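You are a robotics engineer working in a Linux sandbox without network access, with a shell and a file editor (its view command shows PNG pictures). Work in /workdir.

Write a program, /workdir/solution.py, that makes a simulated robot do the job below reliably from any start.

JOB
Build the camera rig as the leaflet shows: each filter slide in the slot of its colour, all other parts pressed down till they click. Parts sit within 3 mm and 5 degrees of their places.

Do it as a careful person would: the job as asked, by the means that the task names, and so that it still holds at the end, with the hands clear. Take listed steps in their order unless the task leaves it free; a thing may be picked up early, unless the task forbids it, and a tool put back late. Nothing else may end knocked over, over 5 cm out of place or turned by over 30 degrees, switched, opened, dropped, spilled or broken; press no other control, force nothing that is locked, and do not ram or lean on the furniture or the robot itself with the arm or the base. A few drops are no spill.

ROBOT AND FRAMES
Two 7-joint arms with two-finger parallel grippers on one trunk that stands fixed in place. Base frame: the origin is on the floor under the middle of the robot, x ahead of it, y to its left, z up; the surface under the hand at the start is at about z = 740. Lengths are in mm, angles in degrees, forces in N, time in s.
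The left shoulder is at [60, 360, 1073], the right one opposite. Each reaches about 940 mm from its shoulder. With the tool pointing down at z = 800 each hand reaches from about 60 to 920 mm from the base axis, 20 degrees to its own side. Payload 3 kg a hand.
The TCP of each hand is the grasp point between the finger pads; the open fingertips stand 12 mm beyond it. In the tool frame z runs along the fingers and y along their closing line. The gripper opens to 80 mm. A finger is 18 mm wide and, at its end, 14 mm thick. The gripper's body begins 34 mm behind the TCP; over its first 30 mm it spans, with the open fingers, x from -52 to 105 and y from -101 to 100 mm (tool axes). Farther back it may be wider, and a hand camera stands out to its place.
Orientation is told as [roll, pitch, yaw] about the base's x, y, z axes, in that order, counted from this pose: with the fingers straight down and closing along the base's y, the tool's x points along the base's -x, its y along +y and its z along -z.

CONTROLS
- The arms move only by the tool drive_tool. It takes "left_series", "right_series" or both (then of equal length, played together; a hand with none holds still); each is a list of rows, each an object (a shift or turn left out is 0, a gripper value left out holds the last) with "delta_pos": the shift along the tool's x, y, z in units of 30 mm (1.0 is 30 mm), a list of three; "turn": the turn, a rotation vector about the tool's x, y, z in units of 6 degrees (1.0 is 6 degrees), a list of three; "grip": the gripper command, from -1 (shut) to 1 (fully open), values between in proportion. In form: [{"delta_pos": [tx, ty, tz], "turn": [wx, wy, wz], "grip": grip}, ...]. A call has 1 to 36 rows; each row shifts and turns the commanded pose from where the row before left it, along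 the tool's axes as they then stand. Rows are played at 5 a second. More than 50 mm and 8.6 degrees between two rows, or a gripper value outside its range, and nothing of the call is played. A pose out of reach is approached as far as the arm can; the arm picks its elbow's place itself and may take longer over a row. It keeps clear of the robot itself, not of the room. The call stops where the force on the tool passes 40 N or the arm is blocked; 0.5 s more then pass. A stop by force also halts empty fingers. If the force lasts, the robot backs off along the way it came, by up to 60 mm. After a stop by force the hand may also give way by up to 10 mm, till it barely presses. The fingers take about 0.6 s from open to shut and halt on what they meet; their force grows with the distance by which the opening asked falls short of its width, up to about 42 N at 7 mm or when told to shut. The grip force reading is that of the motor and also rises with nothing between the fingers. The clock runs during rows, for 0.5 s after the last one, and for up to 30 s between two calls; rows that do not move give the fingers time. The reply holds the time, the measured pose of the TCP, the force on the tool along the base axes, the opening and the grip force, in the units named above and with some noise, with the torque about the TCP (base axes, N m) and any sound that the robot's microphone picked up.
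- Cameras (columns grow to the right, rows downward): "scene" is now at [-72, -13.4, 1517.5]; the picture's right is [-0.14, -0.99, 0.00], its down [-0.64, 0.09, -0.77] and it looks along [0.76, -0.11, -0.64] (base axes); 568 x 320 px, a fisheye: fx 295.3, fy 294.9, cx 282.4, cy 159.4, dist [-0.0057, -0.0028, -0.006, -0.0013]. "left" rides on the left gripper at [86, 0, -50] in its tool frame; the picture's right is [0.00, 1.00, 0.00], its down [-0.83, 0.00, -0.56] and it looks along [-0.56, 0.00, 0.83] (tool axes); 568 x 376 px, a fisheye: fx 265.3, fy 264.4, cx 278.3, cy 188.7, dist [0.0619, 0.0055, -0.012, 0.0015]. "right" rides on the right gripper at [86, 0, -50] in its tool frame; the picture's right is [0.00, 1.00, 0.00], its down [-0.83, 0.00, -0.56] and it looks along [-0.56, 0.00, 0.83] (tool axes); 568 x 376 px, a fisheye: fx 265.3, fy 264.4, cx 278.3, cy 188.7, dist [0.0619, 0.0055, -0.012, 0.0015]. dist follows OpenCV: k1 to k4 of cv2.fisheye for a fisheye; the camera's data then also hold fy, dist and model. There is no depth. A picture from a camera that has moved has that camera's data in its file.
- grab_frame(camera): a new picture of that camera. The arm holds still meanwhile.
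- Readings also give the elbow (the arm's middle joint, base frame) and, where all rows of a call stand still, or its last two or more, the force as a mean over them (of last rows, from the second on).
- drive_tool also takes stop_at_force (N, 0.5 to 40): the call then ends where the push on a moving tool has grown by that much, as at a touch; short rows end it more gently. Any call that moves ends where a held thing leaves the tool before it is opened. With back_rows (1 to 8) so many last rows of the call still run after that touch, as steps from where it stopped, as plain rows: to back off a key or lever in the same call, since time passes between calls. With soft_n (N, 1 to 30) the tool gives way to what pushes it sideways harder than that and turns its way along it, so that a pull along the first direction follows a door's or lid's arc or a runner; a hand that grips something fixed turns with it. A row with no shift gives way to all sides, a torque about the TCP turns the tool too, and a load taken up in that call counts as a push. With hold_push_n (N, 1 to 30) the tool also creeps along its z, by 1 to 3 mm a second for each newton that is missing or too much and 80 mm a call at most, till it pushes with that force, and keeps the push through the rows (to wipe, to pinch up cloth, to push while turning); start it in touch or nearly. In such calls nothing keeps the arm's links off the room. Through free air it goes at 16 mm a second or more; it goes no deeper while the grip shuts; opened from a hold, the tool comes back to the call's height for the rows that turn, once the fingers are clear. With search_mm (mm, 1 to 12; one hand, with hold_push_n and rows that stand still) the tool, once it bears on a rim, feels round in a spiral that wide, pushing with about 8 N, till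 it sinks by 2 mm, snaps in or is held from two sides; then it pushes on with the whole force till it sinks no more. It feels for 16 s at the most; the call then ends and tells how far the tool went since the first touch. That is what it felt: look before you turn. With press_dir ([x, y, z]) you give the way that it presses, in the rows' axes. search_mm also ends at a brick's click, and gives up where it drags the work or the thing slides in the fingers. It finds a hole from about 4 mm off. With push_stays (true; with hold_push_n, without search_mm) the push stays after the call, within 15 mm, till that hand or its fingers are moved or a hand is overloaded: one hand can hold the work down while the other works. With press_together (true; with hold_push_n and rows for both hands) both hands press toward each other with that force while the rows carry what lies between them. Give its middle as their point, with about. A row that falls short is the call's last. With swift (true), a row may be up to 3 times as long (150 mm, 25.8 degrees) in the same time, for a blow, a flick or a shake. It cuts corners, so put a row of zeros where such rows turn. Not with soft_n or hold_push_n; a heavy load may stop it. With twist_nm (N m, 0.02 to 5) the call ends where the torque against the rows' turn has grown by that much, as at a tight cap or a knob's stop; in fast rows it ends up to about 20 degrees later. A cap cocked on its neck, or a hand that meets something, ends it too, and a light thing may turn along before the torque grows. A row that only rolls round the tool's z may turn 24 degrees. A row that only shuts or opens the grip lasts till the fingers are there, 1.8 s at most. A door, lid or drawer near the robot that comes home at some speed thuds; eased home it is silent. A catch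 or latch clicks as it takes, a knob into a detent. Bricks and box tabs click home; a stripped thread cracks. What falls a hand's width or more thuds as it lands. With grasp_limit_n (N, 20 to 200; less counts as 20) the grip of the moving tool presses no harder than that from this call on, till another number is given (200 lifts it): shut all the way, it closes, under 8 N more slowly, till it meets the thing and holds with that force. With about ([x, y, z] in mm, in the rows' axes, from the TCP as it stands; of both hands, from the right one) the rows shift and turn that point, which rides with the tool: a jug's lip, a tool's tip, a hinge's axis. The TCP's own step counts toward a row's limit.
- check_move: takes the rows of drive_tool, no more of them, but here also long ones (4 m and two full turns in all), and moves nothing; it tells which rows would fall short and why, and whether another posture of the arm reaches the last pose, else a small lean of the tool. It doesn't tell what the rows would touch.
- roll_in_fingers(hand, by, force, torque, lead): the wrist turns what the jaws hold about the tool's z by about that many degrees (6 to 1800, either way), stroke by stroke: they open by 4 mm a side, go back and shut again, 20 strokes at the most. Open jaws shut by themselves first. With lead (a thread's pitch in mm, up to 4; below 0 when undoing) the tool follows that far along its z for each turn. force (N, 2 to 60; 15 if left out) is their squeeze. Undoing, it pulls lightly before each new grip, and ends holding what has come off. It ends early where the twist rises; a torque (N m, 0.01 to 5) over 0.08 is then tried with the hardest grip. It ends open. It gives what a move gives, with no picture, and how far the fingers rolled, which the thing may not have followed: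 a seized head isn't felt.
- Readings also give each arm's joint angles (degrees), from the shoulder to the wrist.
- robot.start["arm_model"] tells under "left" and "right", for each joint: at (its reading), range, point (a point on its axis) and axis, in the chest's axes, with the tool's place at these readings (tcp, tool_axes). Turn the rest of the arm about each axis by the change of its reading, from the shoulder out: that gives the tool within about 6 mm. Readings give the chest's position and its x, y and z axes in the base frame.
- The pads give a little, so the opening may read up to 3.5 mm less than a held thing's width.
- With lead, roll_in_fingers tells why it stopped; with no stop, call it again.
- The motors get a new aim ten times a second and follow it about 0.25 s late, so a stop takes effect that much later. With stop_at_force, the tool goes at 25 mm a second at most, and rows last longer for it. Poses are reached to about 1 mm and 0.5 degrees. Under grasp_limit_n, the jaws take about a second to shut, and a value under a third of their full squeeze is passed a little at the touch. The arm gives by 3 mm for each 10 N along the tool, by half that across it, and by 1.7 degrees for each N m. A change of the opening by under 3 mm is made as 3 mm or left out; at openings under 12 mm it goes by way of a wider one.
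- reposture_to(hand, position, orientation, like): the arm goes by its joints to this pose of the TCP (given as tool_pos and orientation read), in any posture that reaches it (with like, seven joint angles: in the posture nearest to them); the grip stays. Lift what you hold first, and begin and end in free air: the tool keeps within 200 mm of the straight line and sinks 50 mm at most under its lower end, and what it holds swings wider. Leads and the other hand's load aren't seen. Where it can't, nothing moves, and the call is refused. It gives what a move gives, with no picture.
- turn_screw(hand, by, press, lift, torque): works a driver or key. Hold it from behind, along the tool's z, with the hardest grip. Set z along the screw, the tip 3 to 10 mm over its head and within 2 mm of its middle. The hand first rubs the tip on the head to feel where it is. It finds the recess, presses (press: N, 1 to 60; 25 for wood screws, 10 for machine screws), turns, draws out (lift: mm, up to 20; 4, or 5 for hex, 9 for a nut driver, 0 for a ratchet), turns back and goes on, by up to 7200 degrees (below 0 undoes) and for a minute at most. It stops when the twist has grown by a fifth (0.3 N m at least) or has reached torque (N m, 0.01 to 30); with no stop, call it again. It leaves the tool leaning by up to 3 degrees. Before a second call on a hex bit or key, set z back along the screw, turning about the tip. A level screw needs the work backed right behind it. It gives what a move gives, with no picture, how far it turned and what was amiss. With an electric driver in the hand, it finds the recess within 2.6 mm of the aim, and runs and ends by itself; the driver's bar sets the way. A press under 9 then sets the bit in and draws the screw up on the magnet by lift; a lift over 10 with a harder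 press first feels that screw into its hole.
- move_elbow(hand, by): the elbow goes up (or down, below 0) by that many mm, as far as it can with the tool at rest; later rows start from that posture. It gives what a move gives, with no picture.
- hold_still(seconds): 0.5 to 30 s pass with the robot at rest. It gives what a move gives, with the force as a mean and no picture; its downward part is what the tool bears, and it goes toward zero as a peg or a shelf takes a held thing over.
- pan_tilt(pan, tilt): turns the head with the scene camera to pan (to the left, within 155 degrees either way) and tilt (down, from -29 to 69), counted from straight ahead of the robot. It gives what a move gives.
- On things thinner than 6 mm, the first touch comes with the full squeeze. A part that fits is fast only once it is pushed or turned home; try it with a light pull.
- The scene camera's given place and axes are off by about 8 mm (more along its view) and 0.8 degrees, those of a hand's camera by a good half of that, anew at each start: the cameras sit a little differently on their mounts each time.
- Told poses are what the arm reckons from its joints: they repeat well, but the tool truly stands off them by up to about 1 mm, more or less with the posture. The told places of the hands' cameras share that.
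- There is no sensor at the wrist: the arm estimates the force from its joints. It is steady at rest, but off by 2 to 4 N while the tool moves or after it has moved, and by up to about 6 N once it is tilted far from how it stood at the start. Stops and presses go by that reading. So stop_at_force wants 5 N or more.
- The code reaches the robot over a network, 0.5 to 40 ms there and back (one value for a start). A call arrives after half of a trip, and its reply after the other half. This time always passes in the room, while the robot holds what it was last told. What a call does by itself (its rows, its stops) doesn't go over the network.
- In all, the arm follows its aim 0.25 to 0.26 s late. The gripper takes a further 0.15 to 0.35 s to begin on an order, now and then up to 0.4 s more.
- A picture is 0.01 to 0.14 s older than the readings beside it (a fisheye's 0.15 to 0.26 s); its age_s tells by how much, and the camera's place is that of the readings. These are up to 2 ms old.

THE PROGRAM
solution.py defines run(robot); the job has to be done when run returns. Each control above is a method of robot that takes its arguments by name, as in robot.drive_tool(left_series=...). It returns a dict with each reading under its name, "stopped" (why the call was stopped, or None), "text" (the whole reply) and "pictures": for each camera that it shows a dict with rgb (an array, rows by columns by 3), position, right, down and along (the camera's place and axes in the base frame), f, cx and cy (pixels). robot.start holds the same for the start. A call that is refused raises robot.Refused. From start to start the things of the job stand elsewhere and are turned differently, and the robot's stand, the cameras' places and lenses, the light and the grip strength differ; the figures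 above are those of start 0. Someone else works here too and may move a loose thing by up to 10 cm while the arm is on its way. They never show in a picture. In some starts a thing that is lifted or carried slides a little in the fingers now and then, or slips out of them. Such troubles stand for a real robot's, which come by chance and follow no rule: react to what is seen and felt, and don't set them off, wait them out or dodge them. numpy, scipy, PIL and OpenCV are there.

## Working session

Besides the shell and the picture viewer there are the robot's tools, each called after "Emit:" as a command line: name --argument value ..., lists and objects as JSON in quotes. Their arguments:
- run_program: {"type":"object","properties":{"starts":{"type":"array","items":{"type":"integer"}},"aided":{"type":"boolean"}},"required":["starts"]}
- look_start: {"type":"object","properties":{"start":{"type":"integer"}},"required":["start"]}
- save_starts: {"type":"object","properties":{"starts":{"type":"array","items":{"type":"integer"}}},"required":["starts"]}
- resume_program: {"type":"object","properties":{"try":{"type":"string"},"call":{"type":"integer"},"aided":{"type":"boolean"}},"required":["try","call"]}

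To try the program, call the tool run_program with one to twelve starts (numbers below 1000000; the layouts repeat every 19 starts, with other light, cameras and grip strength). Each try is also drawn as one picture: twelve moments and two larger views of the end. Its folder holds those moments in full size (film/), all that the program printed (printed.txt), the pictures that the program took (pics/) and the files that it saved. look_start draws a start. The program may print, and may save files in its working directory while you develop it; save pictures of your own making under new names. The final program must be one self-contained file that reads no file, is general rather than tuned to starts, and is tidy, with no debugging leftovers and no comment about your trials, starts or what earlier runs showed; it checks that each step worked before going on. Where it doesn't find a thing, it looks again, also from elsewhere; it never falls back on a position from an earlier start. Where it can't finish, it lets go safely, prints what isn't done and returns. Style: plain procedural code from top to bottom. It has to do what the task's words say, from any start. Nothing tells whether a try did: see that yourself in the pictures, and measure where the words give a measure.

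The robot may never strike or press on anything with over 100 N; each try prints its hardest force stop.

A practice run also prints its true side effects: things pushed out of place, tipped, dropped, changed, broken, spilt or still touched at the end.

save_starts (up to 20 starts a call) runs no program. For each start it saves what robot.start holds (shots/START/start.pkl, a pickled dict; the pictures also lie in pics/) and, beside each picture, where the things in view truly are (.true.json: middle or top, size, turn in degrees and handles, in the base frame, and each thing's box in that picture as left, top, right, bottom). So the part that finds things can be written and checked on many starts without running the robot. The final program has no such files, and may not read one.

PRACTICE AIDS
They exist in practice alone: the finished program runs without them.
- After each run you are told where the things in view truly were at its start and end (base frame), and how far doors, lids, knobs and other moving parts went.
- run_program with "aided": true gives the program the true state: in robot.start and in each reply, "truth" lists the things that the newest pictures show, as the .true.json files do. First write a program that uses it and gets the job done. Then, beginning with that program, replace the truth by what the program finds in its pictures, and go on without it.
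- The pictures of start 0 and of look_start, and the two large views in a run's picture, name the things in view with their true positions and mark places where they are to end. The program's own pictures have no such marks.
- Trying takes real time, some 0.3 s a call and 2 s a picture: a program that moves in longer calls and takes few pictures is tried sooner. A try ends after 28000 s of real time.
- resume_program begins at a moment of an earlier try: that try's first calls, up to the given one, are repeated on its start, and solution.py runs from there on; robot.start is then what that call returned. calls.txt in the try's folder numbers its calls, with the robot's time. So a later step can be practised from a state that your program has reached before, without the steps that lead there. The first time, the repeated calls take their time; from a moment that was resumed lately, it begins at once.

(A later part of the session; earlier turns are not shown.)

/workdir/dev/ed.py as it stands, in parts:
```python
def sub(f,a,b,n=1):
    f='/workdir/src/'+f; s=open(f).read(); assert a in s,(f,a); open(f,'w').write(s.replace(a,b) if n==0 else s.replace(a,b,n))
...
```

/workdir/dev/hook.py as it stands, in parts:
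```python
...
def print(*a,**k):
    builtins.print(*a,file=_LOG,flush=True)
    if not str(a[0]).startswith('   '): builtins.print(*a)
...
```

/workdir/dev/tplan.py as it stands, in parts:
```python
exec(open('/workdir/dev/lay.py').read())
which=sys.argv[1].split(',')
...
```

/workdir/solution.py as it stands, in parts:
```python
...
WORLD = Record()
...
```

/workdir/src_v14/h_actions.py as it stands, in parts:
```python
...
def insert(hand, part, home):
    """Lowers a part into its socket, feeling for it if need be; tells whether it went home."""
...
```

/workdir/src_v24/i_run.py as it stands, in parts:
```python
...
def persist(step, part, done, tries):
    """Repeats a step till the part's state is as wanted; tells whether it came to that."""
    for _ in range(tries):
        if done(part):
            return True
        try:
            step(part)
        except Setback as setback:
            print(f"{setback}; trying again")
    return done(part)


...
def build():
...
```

Emit:
run_program --starts '[79,81,83,84,86,88,89,93,94,95,96,97]' --aided true

```text
start 79: the program ran to its end; ended at 929 s after 652 calls; force stops 0; side effects: none; picture: runs/025_start79/film.png
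truly, at the start (base frame, mm): camera table stand middle [606.0, 27.0, 764.0], turned 42.0 degrees; orange filter slide middle [592.0, -422.0, 794.0], turned -59.0 degrees; blue filter slide middle [568.0, -381.0, 794.0], turned -59.0 degrees; box camera middle [523.0, 316.0, 768.0], turned 54.0 degrees; block battery middle [687.0, 386.0, 758.0], turned 48.0 degrees; matte box middle [475.0, -269.0, 767.0], turned -78.0 degrees; carrying handle middle [675.0, 233.0, 756.0], turned -154.0 degrees; field monitor middle [652.0, -178.0, 751.0], turned 5.0 degrees; slotted holder middle [580.0, -401.0, 750.0], turned -59.0 degrees
truly, at the end (base frame, mm): camera table stand middle [606.0, 27.0, 764.0], turned 42.0 degrees; orange filter slide middle [682.0, 95.0, 836.0], turned 42.0 degrees; blue filter slide middle [696.0, 109.0, 836.0], turned -138.0 degrees; box camera middle [617.0, 37.0, 821.0], turned 42.0 degrees; block battery middle [530.0, -41.0, 810.0], turned -138.0 degrees; matte box middle [695.0, 108.0, 820.0], turned 42.0 degrees; carrying handle middle [591.0, 14.0, 879.0], turned 42.0 degrees; field monitor middle [612.0, 33.0, 934.0], turned 42.0 degrees; slotted holder middle [580.0, -401.0, 750.0], turned -59.0 degrees
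off camera True [-10.4  -0.   42.9   1. ]
the battery has left the fingers; trying again
off battery True [-101.7    0.4   35.7    1. ]
off matte box True [111.7  -0.4  34.7   1. ]
off blue slide True [122.8   0.1  47.4   1. ]
off orange slide True [101.4  -0.1  47.7   1. ]
off handle True [-15.3  -0.2 114.7   1. ]
the monitor has left the fingers; trying again
off monitor True [  8.9  -0.4 158.1   1. ]
The rig is built.
clock 929.0 calls 652 cpu 168.683091943

start 81: the program ran to its end; ended at 838 s after 595 calls; force stops 0; side effects: none; picture: runs/025_start81/film.png
truly, at the start (base frame, mm): camera table stand middle [545.0, -57.0, 764.0], turned 174.0 degrees; orange filter slide middle [613.0, -518.0, 794.0], turned -100.0 degrees; blue filter slide middle [621.0, -471.0, 794.0], turned -100.0 degrees; box camera middle [625.0, 269.0, 768.0], turned -162.0 degrees; block battery middle [588.0, 142.0, 758.0], turned 41.0 degrees; matte box middle [461.0, -341.0, 784.0], turned -72.0 degrees; carrying handle middle [719.0, 138.0, 756.0], turned -17.0 degrees; field monitor middle [730.0, -292.0, 751.0], turned -135.0 degrees; slotted holder middle [617.0, -494.0, 750.0], turned -100.0 degrees
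truly, at the end (base frame, mm): camera table stand middle [545.0, -57.0, 764.0], turned 174.0 degrees; orange filter slide middle [442.0, -45.0, 836.0], turned -6.0 degrees; blue filter slide middle [424.0, -44.0, 836.0], turned -6.0 degrees; box camera middle [530.0, -55.0, 821.0], turned 174.0 degrees; block battery middle [646.0, -67.0, 810.0], turned 174.0 degrees; matte box middle [425.0, -44.0, 820.0], turned 174.0 degrees; carrying handle middle [565.0, -59.0, 879.0], turned 174.0 degrees; field monitor middle [537.0, -56.0, 934.0], turned 174.0 degrees; slotted holder middle [617.0, -494.0, 750.0], turned -100.0 degrees
off camera True [-10.    0.1  43.7   1. ]
the battery is not where it was; trying again
off battery True [-104.8    0.5   35.2    1. ]
off matte box True [112.6  -0.   35.5   1. ]
off blue slide True [123.3   0.5  47.7   1. ]
off orange slide True [104.4  -0.   46.9   1. ]
off handle True [-15.1   0.6 114.3   1. ]
off monitor True [  7.6  -0.3 158.2   1. ]
The rig is built.
clock 838.4 calls 595 cpu 144.797591905

start 83: the program ran to its end; ended at 918 s after 661 calls; force stops 0; side effects: none; picture: runs/025_start83/film.png
truly, at the start (base frame, mm): camera table stand middle [531.0, -11.0, 764.0], turned 127.0 degrees; orange filter slide middle [677.0, -411.0, 794.0], turned -85.0 degrees; blue filter slide middle [673.0, -363.0, 794.0], turned -85.0 degrees; box camera middle [560.0, 289.0, 768.0], turned -135.0 degrees; block battery middle [761.0, 212.0, 758.0], turned 171.0 degrees; matte box middle [653.0, -241.0, 767.0], turned -104.0 degrees; carrying handle middle [759.0, 60.0, 756.0], turned -104.0 degrees; field monitor middle [783.0, -188.0, 751.0], turned 147.0 degrees; slotted holder middle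 [675.0, -387.0, 750.0], turned -85.0 degrees; leaflet middle [961.0, 53.0, 873.0], turned -92.0 degrees
truly, at the end (base frame, mm): camera table stand middle [531.0, -11.0, 764.0], turned 127.0 degrees; orange filter slide middle [469.0, 72.0, 836.0], turned -53.0 degrees; blue filter slide middle [457.0, 86.0, 836.0], turned -53.0 degrees; box camera middle [522.0, 1.0, 821.0], turned 127.0 degrees; block battery middle [592.0, -92.0, 810.0], turned 127.0 degrees; matte box middle [458.0, 85.0, 820.0], turned 127.0 degrees; carrying handle middle [543.0, -27.0, 879.0], turned 127.0 degrees; field monitor middle [526.0, -4.0, 934.0], turned 127.0 degrees
off camera True [-10.1   0.1  43.7   1. ]
off battery True [-102.8   -0.2   35.2    1. ]
the matte box cannot be made out in the fingers; trying again
off matte box True [111.8   0.3  35.3   1. ]
off blue slide True [123.7   0.5  47.9   1. ]
off orange slide True [103.9  -0.2  48.3   1. ]
off handle True [-15.4   0.8 114.6   1. ]
off monitor True [  8.4   0.5 158.3   1. ]
The rig is built.
clock 917.9 calls 661 cpu 151.853388097

start 84: the program ran to its end; ended at 833 s after 590 calls; force stops 0; side effects: none; picture: runs/025_start84/film.png
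truly, at the start (base frame, mm): camera table stand middle [632.0, -9.0, 764.0], turned -91.0 degrees; orange filter slide middle [540.0, -532.0, 794.0], turned -65.0 degrees; blue filter slide middle [520.0, -488.0, 794.0], turned -65.0 degrees; box camera middle [489.0, 312.0, 768.0], turned -15.0 degrees; block battery middle [458.0, 2.0, 758.0], turned -17.0 degrees; matte box middle [569.0, -315.0, 767.0], turned 45.0 degrees; carrying handle middle [758.0, -83.0, 756.0], turned 48.0 degrees; field monitor middle [812.0, -415.0, 751.0], turned 67.0 degrees; leaflet middle [924.0, -100.0, 873.0], turned -90.0 degrees; slotted holder middle [530.0, -510.0, 750.0], turned -65.0 degrees
truly, at the end (base frame, mm): camera table stand middle [632.0, -9.0, 764.0], turned -91.0 degrees; orange filter slide middle [630.0, -112.0, 836.0], turned -91.0 degrees; blue filter slide middle [629.0, -131.0, 836.0], turned -91.0 degrees; box camera middle [631.0, -24.0, 821.0], turned -91.0 degrees; block battery middle [634.0, 93.0, 810.0], turned 89.0 degrees; matte box middle [629.0, -130.0, 820.0], turned -91.0 degrees; carrying handle middle [632.0, 11.0, 879.0], turned -91.0 degrees; field monitor middle [631.0, -17.0, 934.0], turned -91.0 degrees; slotted holder middle [530.0, -510.0, 750.0], turned -65.0 degrees
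off camera True [-9.7  0.1 43.4  1. ]
off battery True [-102.     0.1   35.4    1. ]
off matte box True [112.    0.4  34.8   1. ]
off blue slide True [120.4   0.5  47.7   1. ]
off orange slide True [102.3  -0.   46.7   1. ]
off handle True [-15.5  -0.4 114.4   1. ]
off monitor True [  8.3   0.2 157.9   1. ]
The rig is built.
clock 833.2 calls 590 cpu 155.935238152

start 86: the program ran to its end; ended at 938 s after 642 calls; force stops 0; side effects: none; picture: runs/025_start86/film.png
truly, at the start (base frame, mm): camera table stand middle [523.0, -61.0, 764.0], turned 159.0 degrees; orange filter slide middle [611.0, -598.0, 794.0], turned -98.0 degrees; blue filter slide middle [618.0, -550.0, 794.0], turned -98.0 degrees; box camera middle [722.0, 177.0, 768.0], turned 3.0 degrees; block battery middle [827.0, 64.0, 758.0], turned -2.0 degrees; matte box middle [396.0, -421.0, 767.0], turned -91.0 degrees; carrying handle middle [811.0, 293.0, 756.0], turned 115.0 degrees; field monitor middle [569.0, -283.0, 751.0], turned 38.0 degrees; leaflet middle [820.0, -215.0, 873.0], turned -92.0 degrees; slotted holder middle [615.0, -574.0, 750.0], turned -98.0 degrees
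truly, at the end (base frame, mm): camera table stand middle [523.0, -61.0, 764.0], turned 159.0 degrees; orange filter slide middle [427.0, -24.0, 836.0], turned 159.0 degrees; blue filter slide middle [410.0, -17.0, 836.0], turned -21.0 degrees; box camera middle [509.0, -55.0, 821.0], turned 159.0 degrees; block battery middle [618.0, -98.0, 810.0], turned 159.0 degrees; matte box middle [410.0, -17.0, 820.0], turned 159.0 degrees; carrying handle middle [541.0, -68.0, 879.0], turned 158.0 degrees; field monitor middle [515.0, -58.0, 934.0], turned 159.0 degrees; slotted holder middle [615.0, -574.0, 750.0], turned -98.0 degrees
off camera True [-10.    0.1  43.5   1. ]
off battery True [-103.2    0.3   35.7    1. ]
the matte box has left the fingers; trying again
off matte box True [112.6  -0.2  35.1   1. ]
off blue slide True [123.   -0.1  47.4   1. ]
off orange slide True [101.2  -0.5  47.    1. ]
off handle True [-14.8  -0.4 114.4   1. ]
off monitor True [  8.3  -0.3 158.6   1. ]
The rig is built.
clock 937.6 calls 642 cpu 166.109255651

start 88: the program ran to its end; ended at 874 s after 622 calls; force stops 0; side effects: none; picture: runs/025_start88/film.png
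truly, at the start (base frame, mm): camera table stand middle [529.0, -85.0, 764.0], turned -45.0 degrees; orange filter slide middle [560.0, -439.0, 794.0], turned -78.0 degrees; blue filter slide middle [550.0, -392.0, 794.0], turned -78.0 degrees; box camera middle [604.0, 155.0, 768.0], turned 91.0 degrees; block battery middle [834.0, 295.0, 758.0], turned 66.0 degrees; matte box middle [574.0, -293.0, 784.0], turned -109.0 degrees; carrying handle middle [462.0, 257.0, 756.0], turned -96.0 degrees; field monitor middle [692.0, -433.0, 751.0], turned -3.0 degrees; slotted holder middle [555.0, -415.0, 750.0], turned -78.0 degrees; leaflet middle [843.0, 5.0, 873.0], turned -90.0 degrees
truly, at the end (base frame, mm): camera table stand middle [529.0, -86.0, 764.0], turned -45.0 degrees; orange filter slide middle [602.0, -158.0, 836.0], turned -45.0 degrees; blue filter slide middle [616.0, -171.0, 836.0], turned -45.0 degrees; box camera middle [540.0, -96.0, 821.0], turned -45.0 degrees; block battery middle [456.0, -14.0, 810.0], turned 136.0 degrees; matte box middle [615.0, -170.0, 820.0], turned -44.0 degrees; carrying handle middle [515.0, -71.0, 879.0], turned -45.0 degrees; field monitor middle [535.0, -91.0, 934.0], turned -45.0 degrees; slotted holder middle [554.0, -415.0, 750.0], turned -78.0 degrees
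off camera True [-10.3  -0.6  43.1   1. ]
the battery is not where it was; trying again
off battery True [-102.1   -0.    36.1    1. ]
off matte box True [111.9  -0.1  35.2   1. ]
off blue slide True [119.9   0.1  48.1   1. ]
off orange slide True [101.5  -0.2  47.3   1. ]
off handle True [-14.9  -0.6 114.6   1. ]
off monitor True [  8.4   0.2 158.4   1. ]
The rig is built.
clock 874.0 calls 622 cpu 161.633883886

start 89: the program ran to its end; ended at 1180 s after 762 calls; force stops 0; side effects: none; picture: runs/025_start89/film.png
truly, at the start (base frame, mm): camera table stand middle [667.0, -49.0, 764.0], turned -124.0 degrees; orange filter slide middle [638.0, -313.0, 794.0], turned -87.0 degrees; blue filter slide middle [636.0, -265.0, 794.0], turned -87.0 degrees; box camera middle [562.0, 426.0, 768.0], turned 53.0 degrees; block battery middle [685.0, 232.0, 758.0], turned 23.0 degrees; matte box middle [953.0, -269.0, 767.0], turned 12.0 degrees; carrying handle middle [839.0, 270.0, 756.0], turned -24.0 degrees; field monitor middle [869.0, -93.0, 751.0], turned -64.0 degrees; slotted holder middle [637.0, -289.0, 750.0], turned -87.0 degrees
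truly, at the end (base frame, mm): camera table stand middle [667.0, -49.0, 764.0], turned -124.0 degrees; orange filter slide middle [610.0, -134.0, 836.0], turned -123.0 degrees; blue filter slide middle [600.0, -150.0, 836.0], turned -123.0 degrees; box camera middle [658.0, -62.0, 821.0], turned -124.0 degrees; block battery middle [723.0, 36.0, 810.0], turned 56.0 degrees; matte box middle [600.0, -150.0, 820.0], turned -123.0 degrees; carrying handle middle [678.0, -33.0, 879.0], turned -123.0 degrees; field monitor middle [663.0, -56.0, 934.0], turned -123.0 degrees
off camera True [-9.6  0.5 43.   1. ]
the battery is not where it was; trying again
off battery True [-102.5   -0.1   35.5    1. ]
the matte box has left the fingers; trying again
off matte box True [112.5   0.6  35.1   1. ]
off blue slide True [121.    0.3  47.4   1. ]
off orange slide True [101.3  -1.   46.8   1. ]
off handle True [-14.7   0.  114.3   1. ]
off monitor True [  8.3  -1.9 158.2   1. ]
The rig is built.
clock 1180.2 calls 762 cpu 272.210349758

start 93: the program ran to its end; ended at 835 s after 595 calls; force stops 0; side effects: none; picture: runs/025_start93/film.png
truly, at the start (base frame, mm): camera table stand middle [535.0, -41.0, 764.0], turned 7.0 degrees; orange filter slide middle [678.0, -566.0, 794.0], turned -71.0 degrees; blue filter slide middle [662.0, -520.0, 794.0], turned -71.0 degrees; box camera middle [739.0, 143.0, 768.0], turned 84.0 degrees; block battery middle [499.0, 143.0, 758.0], turned 78.0 degrees; matte box middle [673.0, -280.0, 767.0], turned 116.0 degrees; carrying handle middle [615.0, 345.0, 756.0], turned -47.0 degrees; field monitor middle [657.0, -417.0, 751.0], turned -102.0 degrees; slotted holder middle [670.0, -543.0, 750.0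], turned -71.0 degrees; leaflet middle [924.0, -150.0, 873.0], turned -90.0 degrees
truly, at the end (base frame, mm): camera table stand middle [535.0, -40.0, 764.0], turned 8.0 degrees; orange filter slide middle [637.0, -28.0, 836.0], turned 8.0 degrees; blue filter slide middle [655.0, -24.0, 836.0], turned 8.0 degrees; box camera middle [550.0, -38.0, 821.0], turned 8.0 degrees; block battery middle [435.0, -54.0, 810.0], turned -172.0 degrees; matte box middle [655.0, -25.0, 820.0], turned 8.0 degrees; carrying handle middle [515.0, -43.0, 879.0], turned 8.0 degrees; field monitor middle [543.0, -39.0, 934.0], turned 7.0 degrees
truly, parts that move: light switch rocker turns from -7 (shut) to 7 (open) degrees: 7 at the start, 7 to 7 on the way, 7 at the end
off camera True [-10.   -0.1  43.4   1. ]
off battery True [-100.6   -0.4   35.4    1. ]
off matte box True [112.3  -0.3  35.    1. ]
off blue slide True [120.3   0.6  47.4   1. ]
off orange slide True [102.3  -0.2  47.8   1. ]
off handle True [-15.5  -0.8 114.5   1. ]
off monitor True [  8.4   1.9 158.1   1. ]
The rig is built.
clock 835.2 calls 595 cpu 155.066998923

start 94: the program ran to its end; ended at 884 s after 642 calls; force stops 0; side effects: none; picture: runs/025_start94/film.png
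truly, at the start (base frame, mm): camera table stand middle [633.0, 44.0, 764.0], turned -16.0 degrees; orange filter slide middle [547.0, -468.0, 794.0], turned -78.0 degrees; blue filter slide middle [537.0, -421.0, 794.0], turned -78.0 degrees; box camera middle [655.0, 264.0, 768.0], turned 169.0 degrees; block battery middle [814.0, 337.0, 758.0], turned -8.0 degrees; matte box middle [526.0, -267.0, 767.0], turned 98.0 degrees; carrying handle middle [699.0, -138.0, 756.0], turned 120.0 degrees; field monitor middle [684.0, -283.0, 751.0], turned -145.0 degrees; slotted holder middle [542.0, -445.0, 750.0], turned -78.0 degrees; leaflet middle [924.0, -55.0, 873.0], turned -92.0 degrees
truly, at the end (base frame, mm): camera table stand middle [633.0, 44.0, 764.0], turned -16.0 degrees; orange filter slide middle [731.0, 16.0, 836.0], turned -16.0 degrees; blue filter slide middle [749.0, 10.0, 836.0], turned -16.0 degrees; box camera middle [647.0, 39.0, 821.0], turned -17.0 degrees; block battery middle [535.0, 72.0, 810.0], turned 164.0 degrees; matte box middle [749.0, 10.0, 820.0], turned -16.0 degrees; carrying handle middle [614.0, 49.0, 879.0], turned -16.0 degrees; field monitor middle [640.0, 41.0, 934.0], turned -16.0 degrees; slotted holder middle [542.0, -445.0, 750.0], turned -78.0 degrees
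off camera True [-10.4   0.1  42.9   1. ]
the battery is not where it was; trying again
the battery has left the fingers; trying again
off battery True [-101.6   -0.1   35.     1. ]
off matte box True [112.    0.3  35.2   1. ]
off blue slide True [119.7   0.1  47.4   1. ]
off orange slide True [101.8   0.2  46.9   1. ]
off handle True [-14.6   0.4 114.3   1. ]
off monitor True [  8.2   0.5 158.9   1. ]
The rig is built.
clock 883.5 calls 642 cpu 147.345715523

start 95: the program ran to its end; ended at 806 s after 568 calls; force stops 0; side effects: none; picture: runs/025_start95/film.png
truly, at the start (base frame, mm): camera table stand middle [554.0, 2.0, 764.0], turned 3.0 degrees; orange filter slide middle [615.0, -493.0, 794.0], turned -83.0 degrees; blue filter slide middle [610.0, -446.0, 794.0], turned -83.0 degrees; box camera middle [470.0, 250.0, 768.0], turned 168.0 degrees; block battery middle [689.0, 312.0, 758.0], turned -146.0 degrees; matte box middle [828.0, -399.0, 767.0], turned 78.0 degrees; carrying handle middle [781.0, -117.0, 756.0], turned 106.0 degrees; field monitor middle [679.0, -269.0, 751.0], turned 161.0 degrees; slotted holder middle [612.0, -469.0, 750.0], turned -83.0 degrees
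truly, at the end (base frame, mm): camera table stand middle [554.0, 2.0, 764.0], turned 3.0 degrees; orange filter slide middle [657.0, 7.0, 836.0], turned 2.0 degrees; blue filter slide middle [675.0, 8.0, 836.0], turned 3.0 degrees; box camera middle [569.0, 3.0, 821.0], turned 2.0 degrees; block battery middle [452.0, -3.0, 810.0], turned -177.0 degrees; matte box middle [674.0, 8.0, 820.0], turned 3.0 degrees; carrying handle middle [534.0, 1.0, 879.0], turned 2.0 degrees; field monitor middle [562.0, 2.0, 934.0], turned 3.0 degrees; slotted holder middle [612.0, -469.0, 750.0], turned -83.0 degrees
off camera True [-9.2  0.7 43.2  1. ]
off battery True [-102.7    0.2   35.6    1. ]
off matte box True [112.1   0.2  35.6   1. ]
off blue slide True [122.3   0.4  47.6   1. ]
off orange slide True [102.5  -0.2  46.8   1. ]
off handle True [-14.7  -0.  114.6   1. ]
off monitor True [  7.6   0.7 158.3   1. ]
The rig is built.
clock 805.5 calls 568 cpu 134.495379723

start 96: the program ran to its end; ended at 842 s after 602 calls; force stops 0; side effects: none; picture: runs/025_start96/film.png
truly, at the start (base frame, mm): camera table stand middle [576.0, -51.0, 764.0], turned 162.0 degrees; orange filter slide middle [603.0, -423.0, 794.0], turned -108.0 degrees; blue filter slide middle [618.0, -378.0, 794.0], turned -108.0 degrees; box camera middle [591.0, 220.0, 768.0], turned 153.0 degrees; block battery middle [817.0, 343.0, 758.0], turned 33.0 degrees; matte box middle [592.0, -238.0, 767.0], turned -107.0 degrees; carrying handle middle [704.0, 103.0, 756.0], turned 9.0 degrees; field monitor middle [742.0, -414.0, 751.0], turned -109.0 degrees; slotted holder middle [611.0, -401.0, 750.0], turned -108.0 degrees; leaflet middle [884.0, -73.0,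 873.0], turned -85.0 degrees
truly, at the end (base frame, mm): camera table stand middle [576.0, -51.0, 764.0], turned 162.0 degrees; orange filter slide middle [478.0, -19.0, 836.0], turned -18.0 degrees; blue filter slide middle [461.0, -13.0, 836.0], turned -18.0 degrees; box camera middle [562.0, -46.0, 821.0], turned 162.0 degrees; block battery middle [674.0, -82.0, 810.0], turned 162.0 degrees; matte box middle [461.0, -13.0, 820.0], turned 162.0 degrees; carrying handle middle [595.0, -57.0, 879.0], turned 162.0 degrees; field monitor middle [568.0, -48.0, 934.0], turned 162.0 degrees; slotted holder middle [611.0, -401.0, 750.0], turned -108.0 degrees
the camera is not where it was; trying again
off camera True [-10.3   0.3  43.5   1. ]
off battery True [-101.9   -0.2   36.2    1. ]
off matte box True [113.4   0.4  35.4   1. ]
off blue slide True [122.5  -0.4  47.2   1. ]
off orange slide True [105.   -0.4  46.8   1. ]
off handle True [-15.6   0.3 114.7   1. ]
off monitor True [  8.5  -0.7 158.1   1. ]
The rig is built.
clock 841.8 calls 602 cpu 155.494681652

start 97: the program ran to its end; ended at 813 s after 577 calls; force stops 0; side effects: none; picture: runs/025_start97/film.png
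truly, at the start (base frame, mm): camera table stand middle [545.0, -84.0, 764.0], turned 86.0 degrees; orange filter slide middle [575.0, -430.0, 794.0], turned -83.0 degrees; blue filter slide middle [570.0, -382.0, 794.0], turned -83.0 degrees; box camera middle [468.0, 176.0, 768.0], turned 13.0 degrees; block battery middle [827.0, 175.0, 758.0], turned -25.0 degrees; matte box middle [729.0, -127.0, 767.0], turned 112.0 degrees; carrying handle middle [599.0, 190.0, 756.0], turned -85.0 degrees; field monitor middle [815.0, -447.0, 751.0], turned -10.0 degrees; slotted holder middle [572.0, -406.0, 750.0], turned -83.0 degrees; leaflet middle [927.0, -149.0, 873.0], turned -91.0 degrees
truly, at the end (base frame, mm): camera table stand middle [545.0, -84.0, 764.0], turned 86.0 degrees; orange filter slide middle [552.0, 19.0, 836.0], turned -93.0 degrees; blue filter slide middle [553.0, 38.0, 836.0], turned -94.0 degrees; box camera middle [546.0, -69.0, 821.0], turned 87.0 degrees; block battery middle [539.0, -185.0, 810.0], turned -93.0 degrees; matte box middle [553.0, 37.0, 820.0], turned 86.0 degrees; carrying handle middle [544.0, -104.0, 879.0], turned 86.0 degrees; field monitor middle [546.0, -76.0, 934.0], turned 86.0 degrees; slotted holder middle [572.0, -406.0, 750.0], turned -83.0 degrees
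off camera True [-10.1  -0.6  43.1   1. ]
off battery True [-101.6    0.2   35.6    1. ]
off matte box True [112.6  -0.   34.8   1. ]
off blue slide True [123.9   0.1  48.5   1. ]
off orange slide True [104.2  -0.2  48.3   1. ]
off handle True [-15.8   0.2 114.3   1. ]
off monitor True [  8.5   0.7 157.7   1. ]
The rig is built.
clock 813.5 calls 577 cpu 140.209364334
```

```bash
cd /workdir; for r in runs/025_*; do echo "$r: fail presses: $(grep 'press .* False' $r/log.txt | awk '{print $2}' | sort | uniq -c | tr '\n' ' ') | heard: $(grep -c 'heard' $r/log.txt) | moved: $(grep MOVED $r/log.txt | awk '{print $3,$4}' | sort | uniq -c | tr '\n' ' ')"; done; grep -h "heard" runs/025_*/log.txt | sed 's/.*heard/heard/' | sed 's/[0-9.]*//g' | sort | uniq -c | sort -rn | head; grep -h "find leaflet" runs/025_*/log.txt
```

```text
runs/025_start79: fail presses:  | heard: 5 | moved: 
runs/025_start81: fail presses:  | heard: 5 | moved:       1 block battery 
runs/025_start83: fail presses:       1 battery  | heard: 5 | moved: 
runs/025_start84: fail presses:  | heard: 5 | moved: 
runs/025_start86: fail presses:  | heard: 5 | moved:       1 block battery 
runs/025_start88: fail presses:  | heard: 5 | moved:       1 block battery 
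runs/025_start89: fail presses:  | heard: 5 | moved:       1 block battery       1 blue filter       1 field monitor 
runs/025_start93: fail presses:       1 handle  | heard: 5 | moved: 
runs/025_start94: fail presses:  | heard: 5 | moved:       1 block battery 
runs/025_start95: fail presses:  | heard: 5 | moved: 
runs/025_start96: fail presses:  | heard: 5 | moved:       1 box camera 
runs/025_start97: fail presses:  | heard: 5 | moved: 
     60 heard: snap
   #32 find leaflet True 1.32 24 places [842.8 -51.8 778.5] err [-74.2 -26.8 -94.5] tilt 0
   #32 find leaflet True 1.27 24 places [862.3 -96.2 776.6] err [-67.7 -27.2 -96.4] tilt 0
   #32 find leaflet True 1.19/0.61/0.50 17 places [888.   36.5 788. ] err [-73.  -16.5 -85. ] tilt 0
   #32 find leaflet True 1.25 23 places [ 839.2 -130.1  797.1] err [-84.8 -30.1 -75.9] tilt 0
   #32 find leaflet True 1.54 24 places [ 744. -240.  782.] err [-76. -25. -91.] tilt 0
   #32 find leaflet True 1.42 24 places [769.3 -17.6 777. ] err [-73.7 -22.6 -96. ] tilt 0
   #32 find leaflet True 1.53 19 places [949.7  26.  777.5] err [-74.3 -24.  -95.5] tilt 0
   #32 find leaflet True 1.38 24 places [ 853.1 -180.4  787.9] err [-70.9 -30.4 -85.1] tilt 0
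   #32 find leaflet True 1.48 24 places [848.6 -79.2 784.6] err [-75.4 -24.2 -88.4] tilt 0
   #32 find leaflet True 1.52 21 places [891.6 -67.2 774.6] err [-70.4 -27.2 -98.4] tilt 0
   #32 find leaflet True 1.21 24 places [ 816.3 -104.7  784. ] err [-67.7 -31.7 -89. ] tilt 0
   #32 find leaflet True 1.46 24 places [ 852.4 -172.4  788.3] err [-74.6 -23.4 -84.7] tilt 0
```

```bash
cd /workdir; cat > /tmp/clicks.py <<'EOF'
import sys,re,glob
for r in sorted(glob.glob('/workdir/runs/%s_*'%sys.argv[1])):
    out=[];snap=None
    for l in open(r+'/log.txt'):
        if '>> set_in' in l: snap=None
        if 'heard' in l and ('snap' in l or 'click' in l):
            m=re.search(r'F \[(.*?)\]',l); snap=m.group(1).split() if m else '?'
        if l.startswith('   press') and 'True' in l and 'slide' not in l:
            out.append(l.split()[1][:4]+':'+('NOCLICK' if snap is None else ','.join('%.0f'%float(x) for x in snap)))
    print(r[-7:],*out)
EOF
python3 /tmp/clicks.py 025
```

```text
start79 came:-8,-3,24 batt:-0,1,10 matt:-3,3,22 hand:2,2,13 moni:-6,2,23
start81 came:-6,-4,21 batt:3,3,9 matt:-4,-3,6 hand:-4,-4,22 moni:2,1,20
start83 came:-4,-3,23 batt:1,-0,8 matt:-7,1,25 hand:-1,-6,24 moni:-1,3,22
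start84 came:-1,-0,24 batt:-2,-0,8 matt:-0,4,24 hand:-3,-5,23 moni:1,-0,17
start86 came:-2,2,18 batt:-1,1,12 matt:-4,4,25 hand:-2,-0,23 moni:-1,0,20
start88 came:-2,-2,15 batt:-2,-2,7 matt:-2,-4,20 hand:-2,-2,20 moni:0,-1,21
start89 came:-1,-5,18 batt:-2,-2,12 matt:-2,2,20 hand:-0,-0,19 moni:-1,1,19
start93 came:-3,-2,19 batt:-1,-1,12 matt:-2,1,23 hand:-4,-0,31 moni:1,0,24
start94 came:-4,-0,23 batt:0,-1,9 matt:-6,5,21 hand:2,-2,14 moni:-4,-1,26
start95 came:-3,-3,20 batt:-1,1,8 matt:-6,4,23 hand:-6,2,29 moni:-3,2,19
start96 came:-2,-4,15 batt:-1,-1,10 matt:4,4,17 hand:-3,-3,23 moni:-1,3,23
start97 came:-3,-2,23 batt:-0,2,8 matt:-3,3,21 hand:-1,-0,23 moni:-3,2,22
```

```bash
cd /workdir; cat > /tmp/e2.py <<'EOF'
import sys; sys.path.insert(0,'/workdir/dev')
from ed import *
f='i_run.py'
sub(f,'''        except Setback as setback:
            print(f"{setback}; trying again")''','''        except (Setback, WORLD.robot.Refused) as setback:
            print(f"{setback}; trying again")''')
sub(f,'''        build()
    except Setback as setback:''','''        build()
    except (Setback, robot.Refused) as setback:''')
EOF
python3 /tmp/e2.py; cp -r src src_v25; cat src/*.py > solution.py; python3 -m py_compile solution.py && echo ok; awk 'length>120' solution.py; python3 -m pyflakes solution.py 2>&1 | head; grep -n "truth\|open(\|pickle\|imwrite\|print(" solution.py; grep -n "#" solution.py | grep -v "# ------"; wc -l solution.py; md5sum solution.py
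```

```text
ok
python3.13: No module named pyflakes
1794:        print(f"The {part.name} has clicked, but cannot be made out at its place.")
1861:            print(f"{setback}; trying again")
1893:        print(setback)
1899:            print(setback)
1901:    print("Not built in: " + ", ".join(left) if left else "The rig is built.")
96:# Colours of upturned faces, relative to the table's.
235:# A part's frame has its origin under the middle of its foot and, once built in, the stand's axes.
441:# Balls (x, y, z, radius) that cover the upper arm, the elbow, the forearm, the wrist and the hand.
939:DOUBTS = (0, 0.04, 0.08, 0.12, 0.16)  # by how much less a match may score, search after search
1457:READILY, WARILY, HARDLY = 0.025, 0.15, 1.0  # by how much a pose far from the expected one has to fit better
1901 solution.py
4793e98a20dc2bc0886016b8383c2238  solution.py
```

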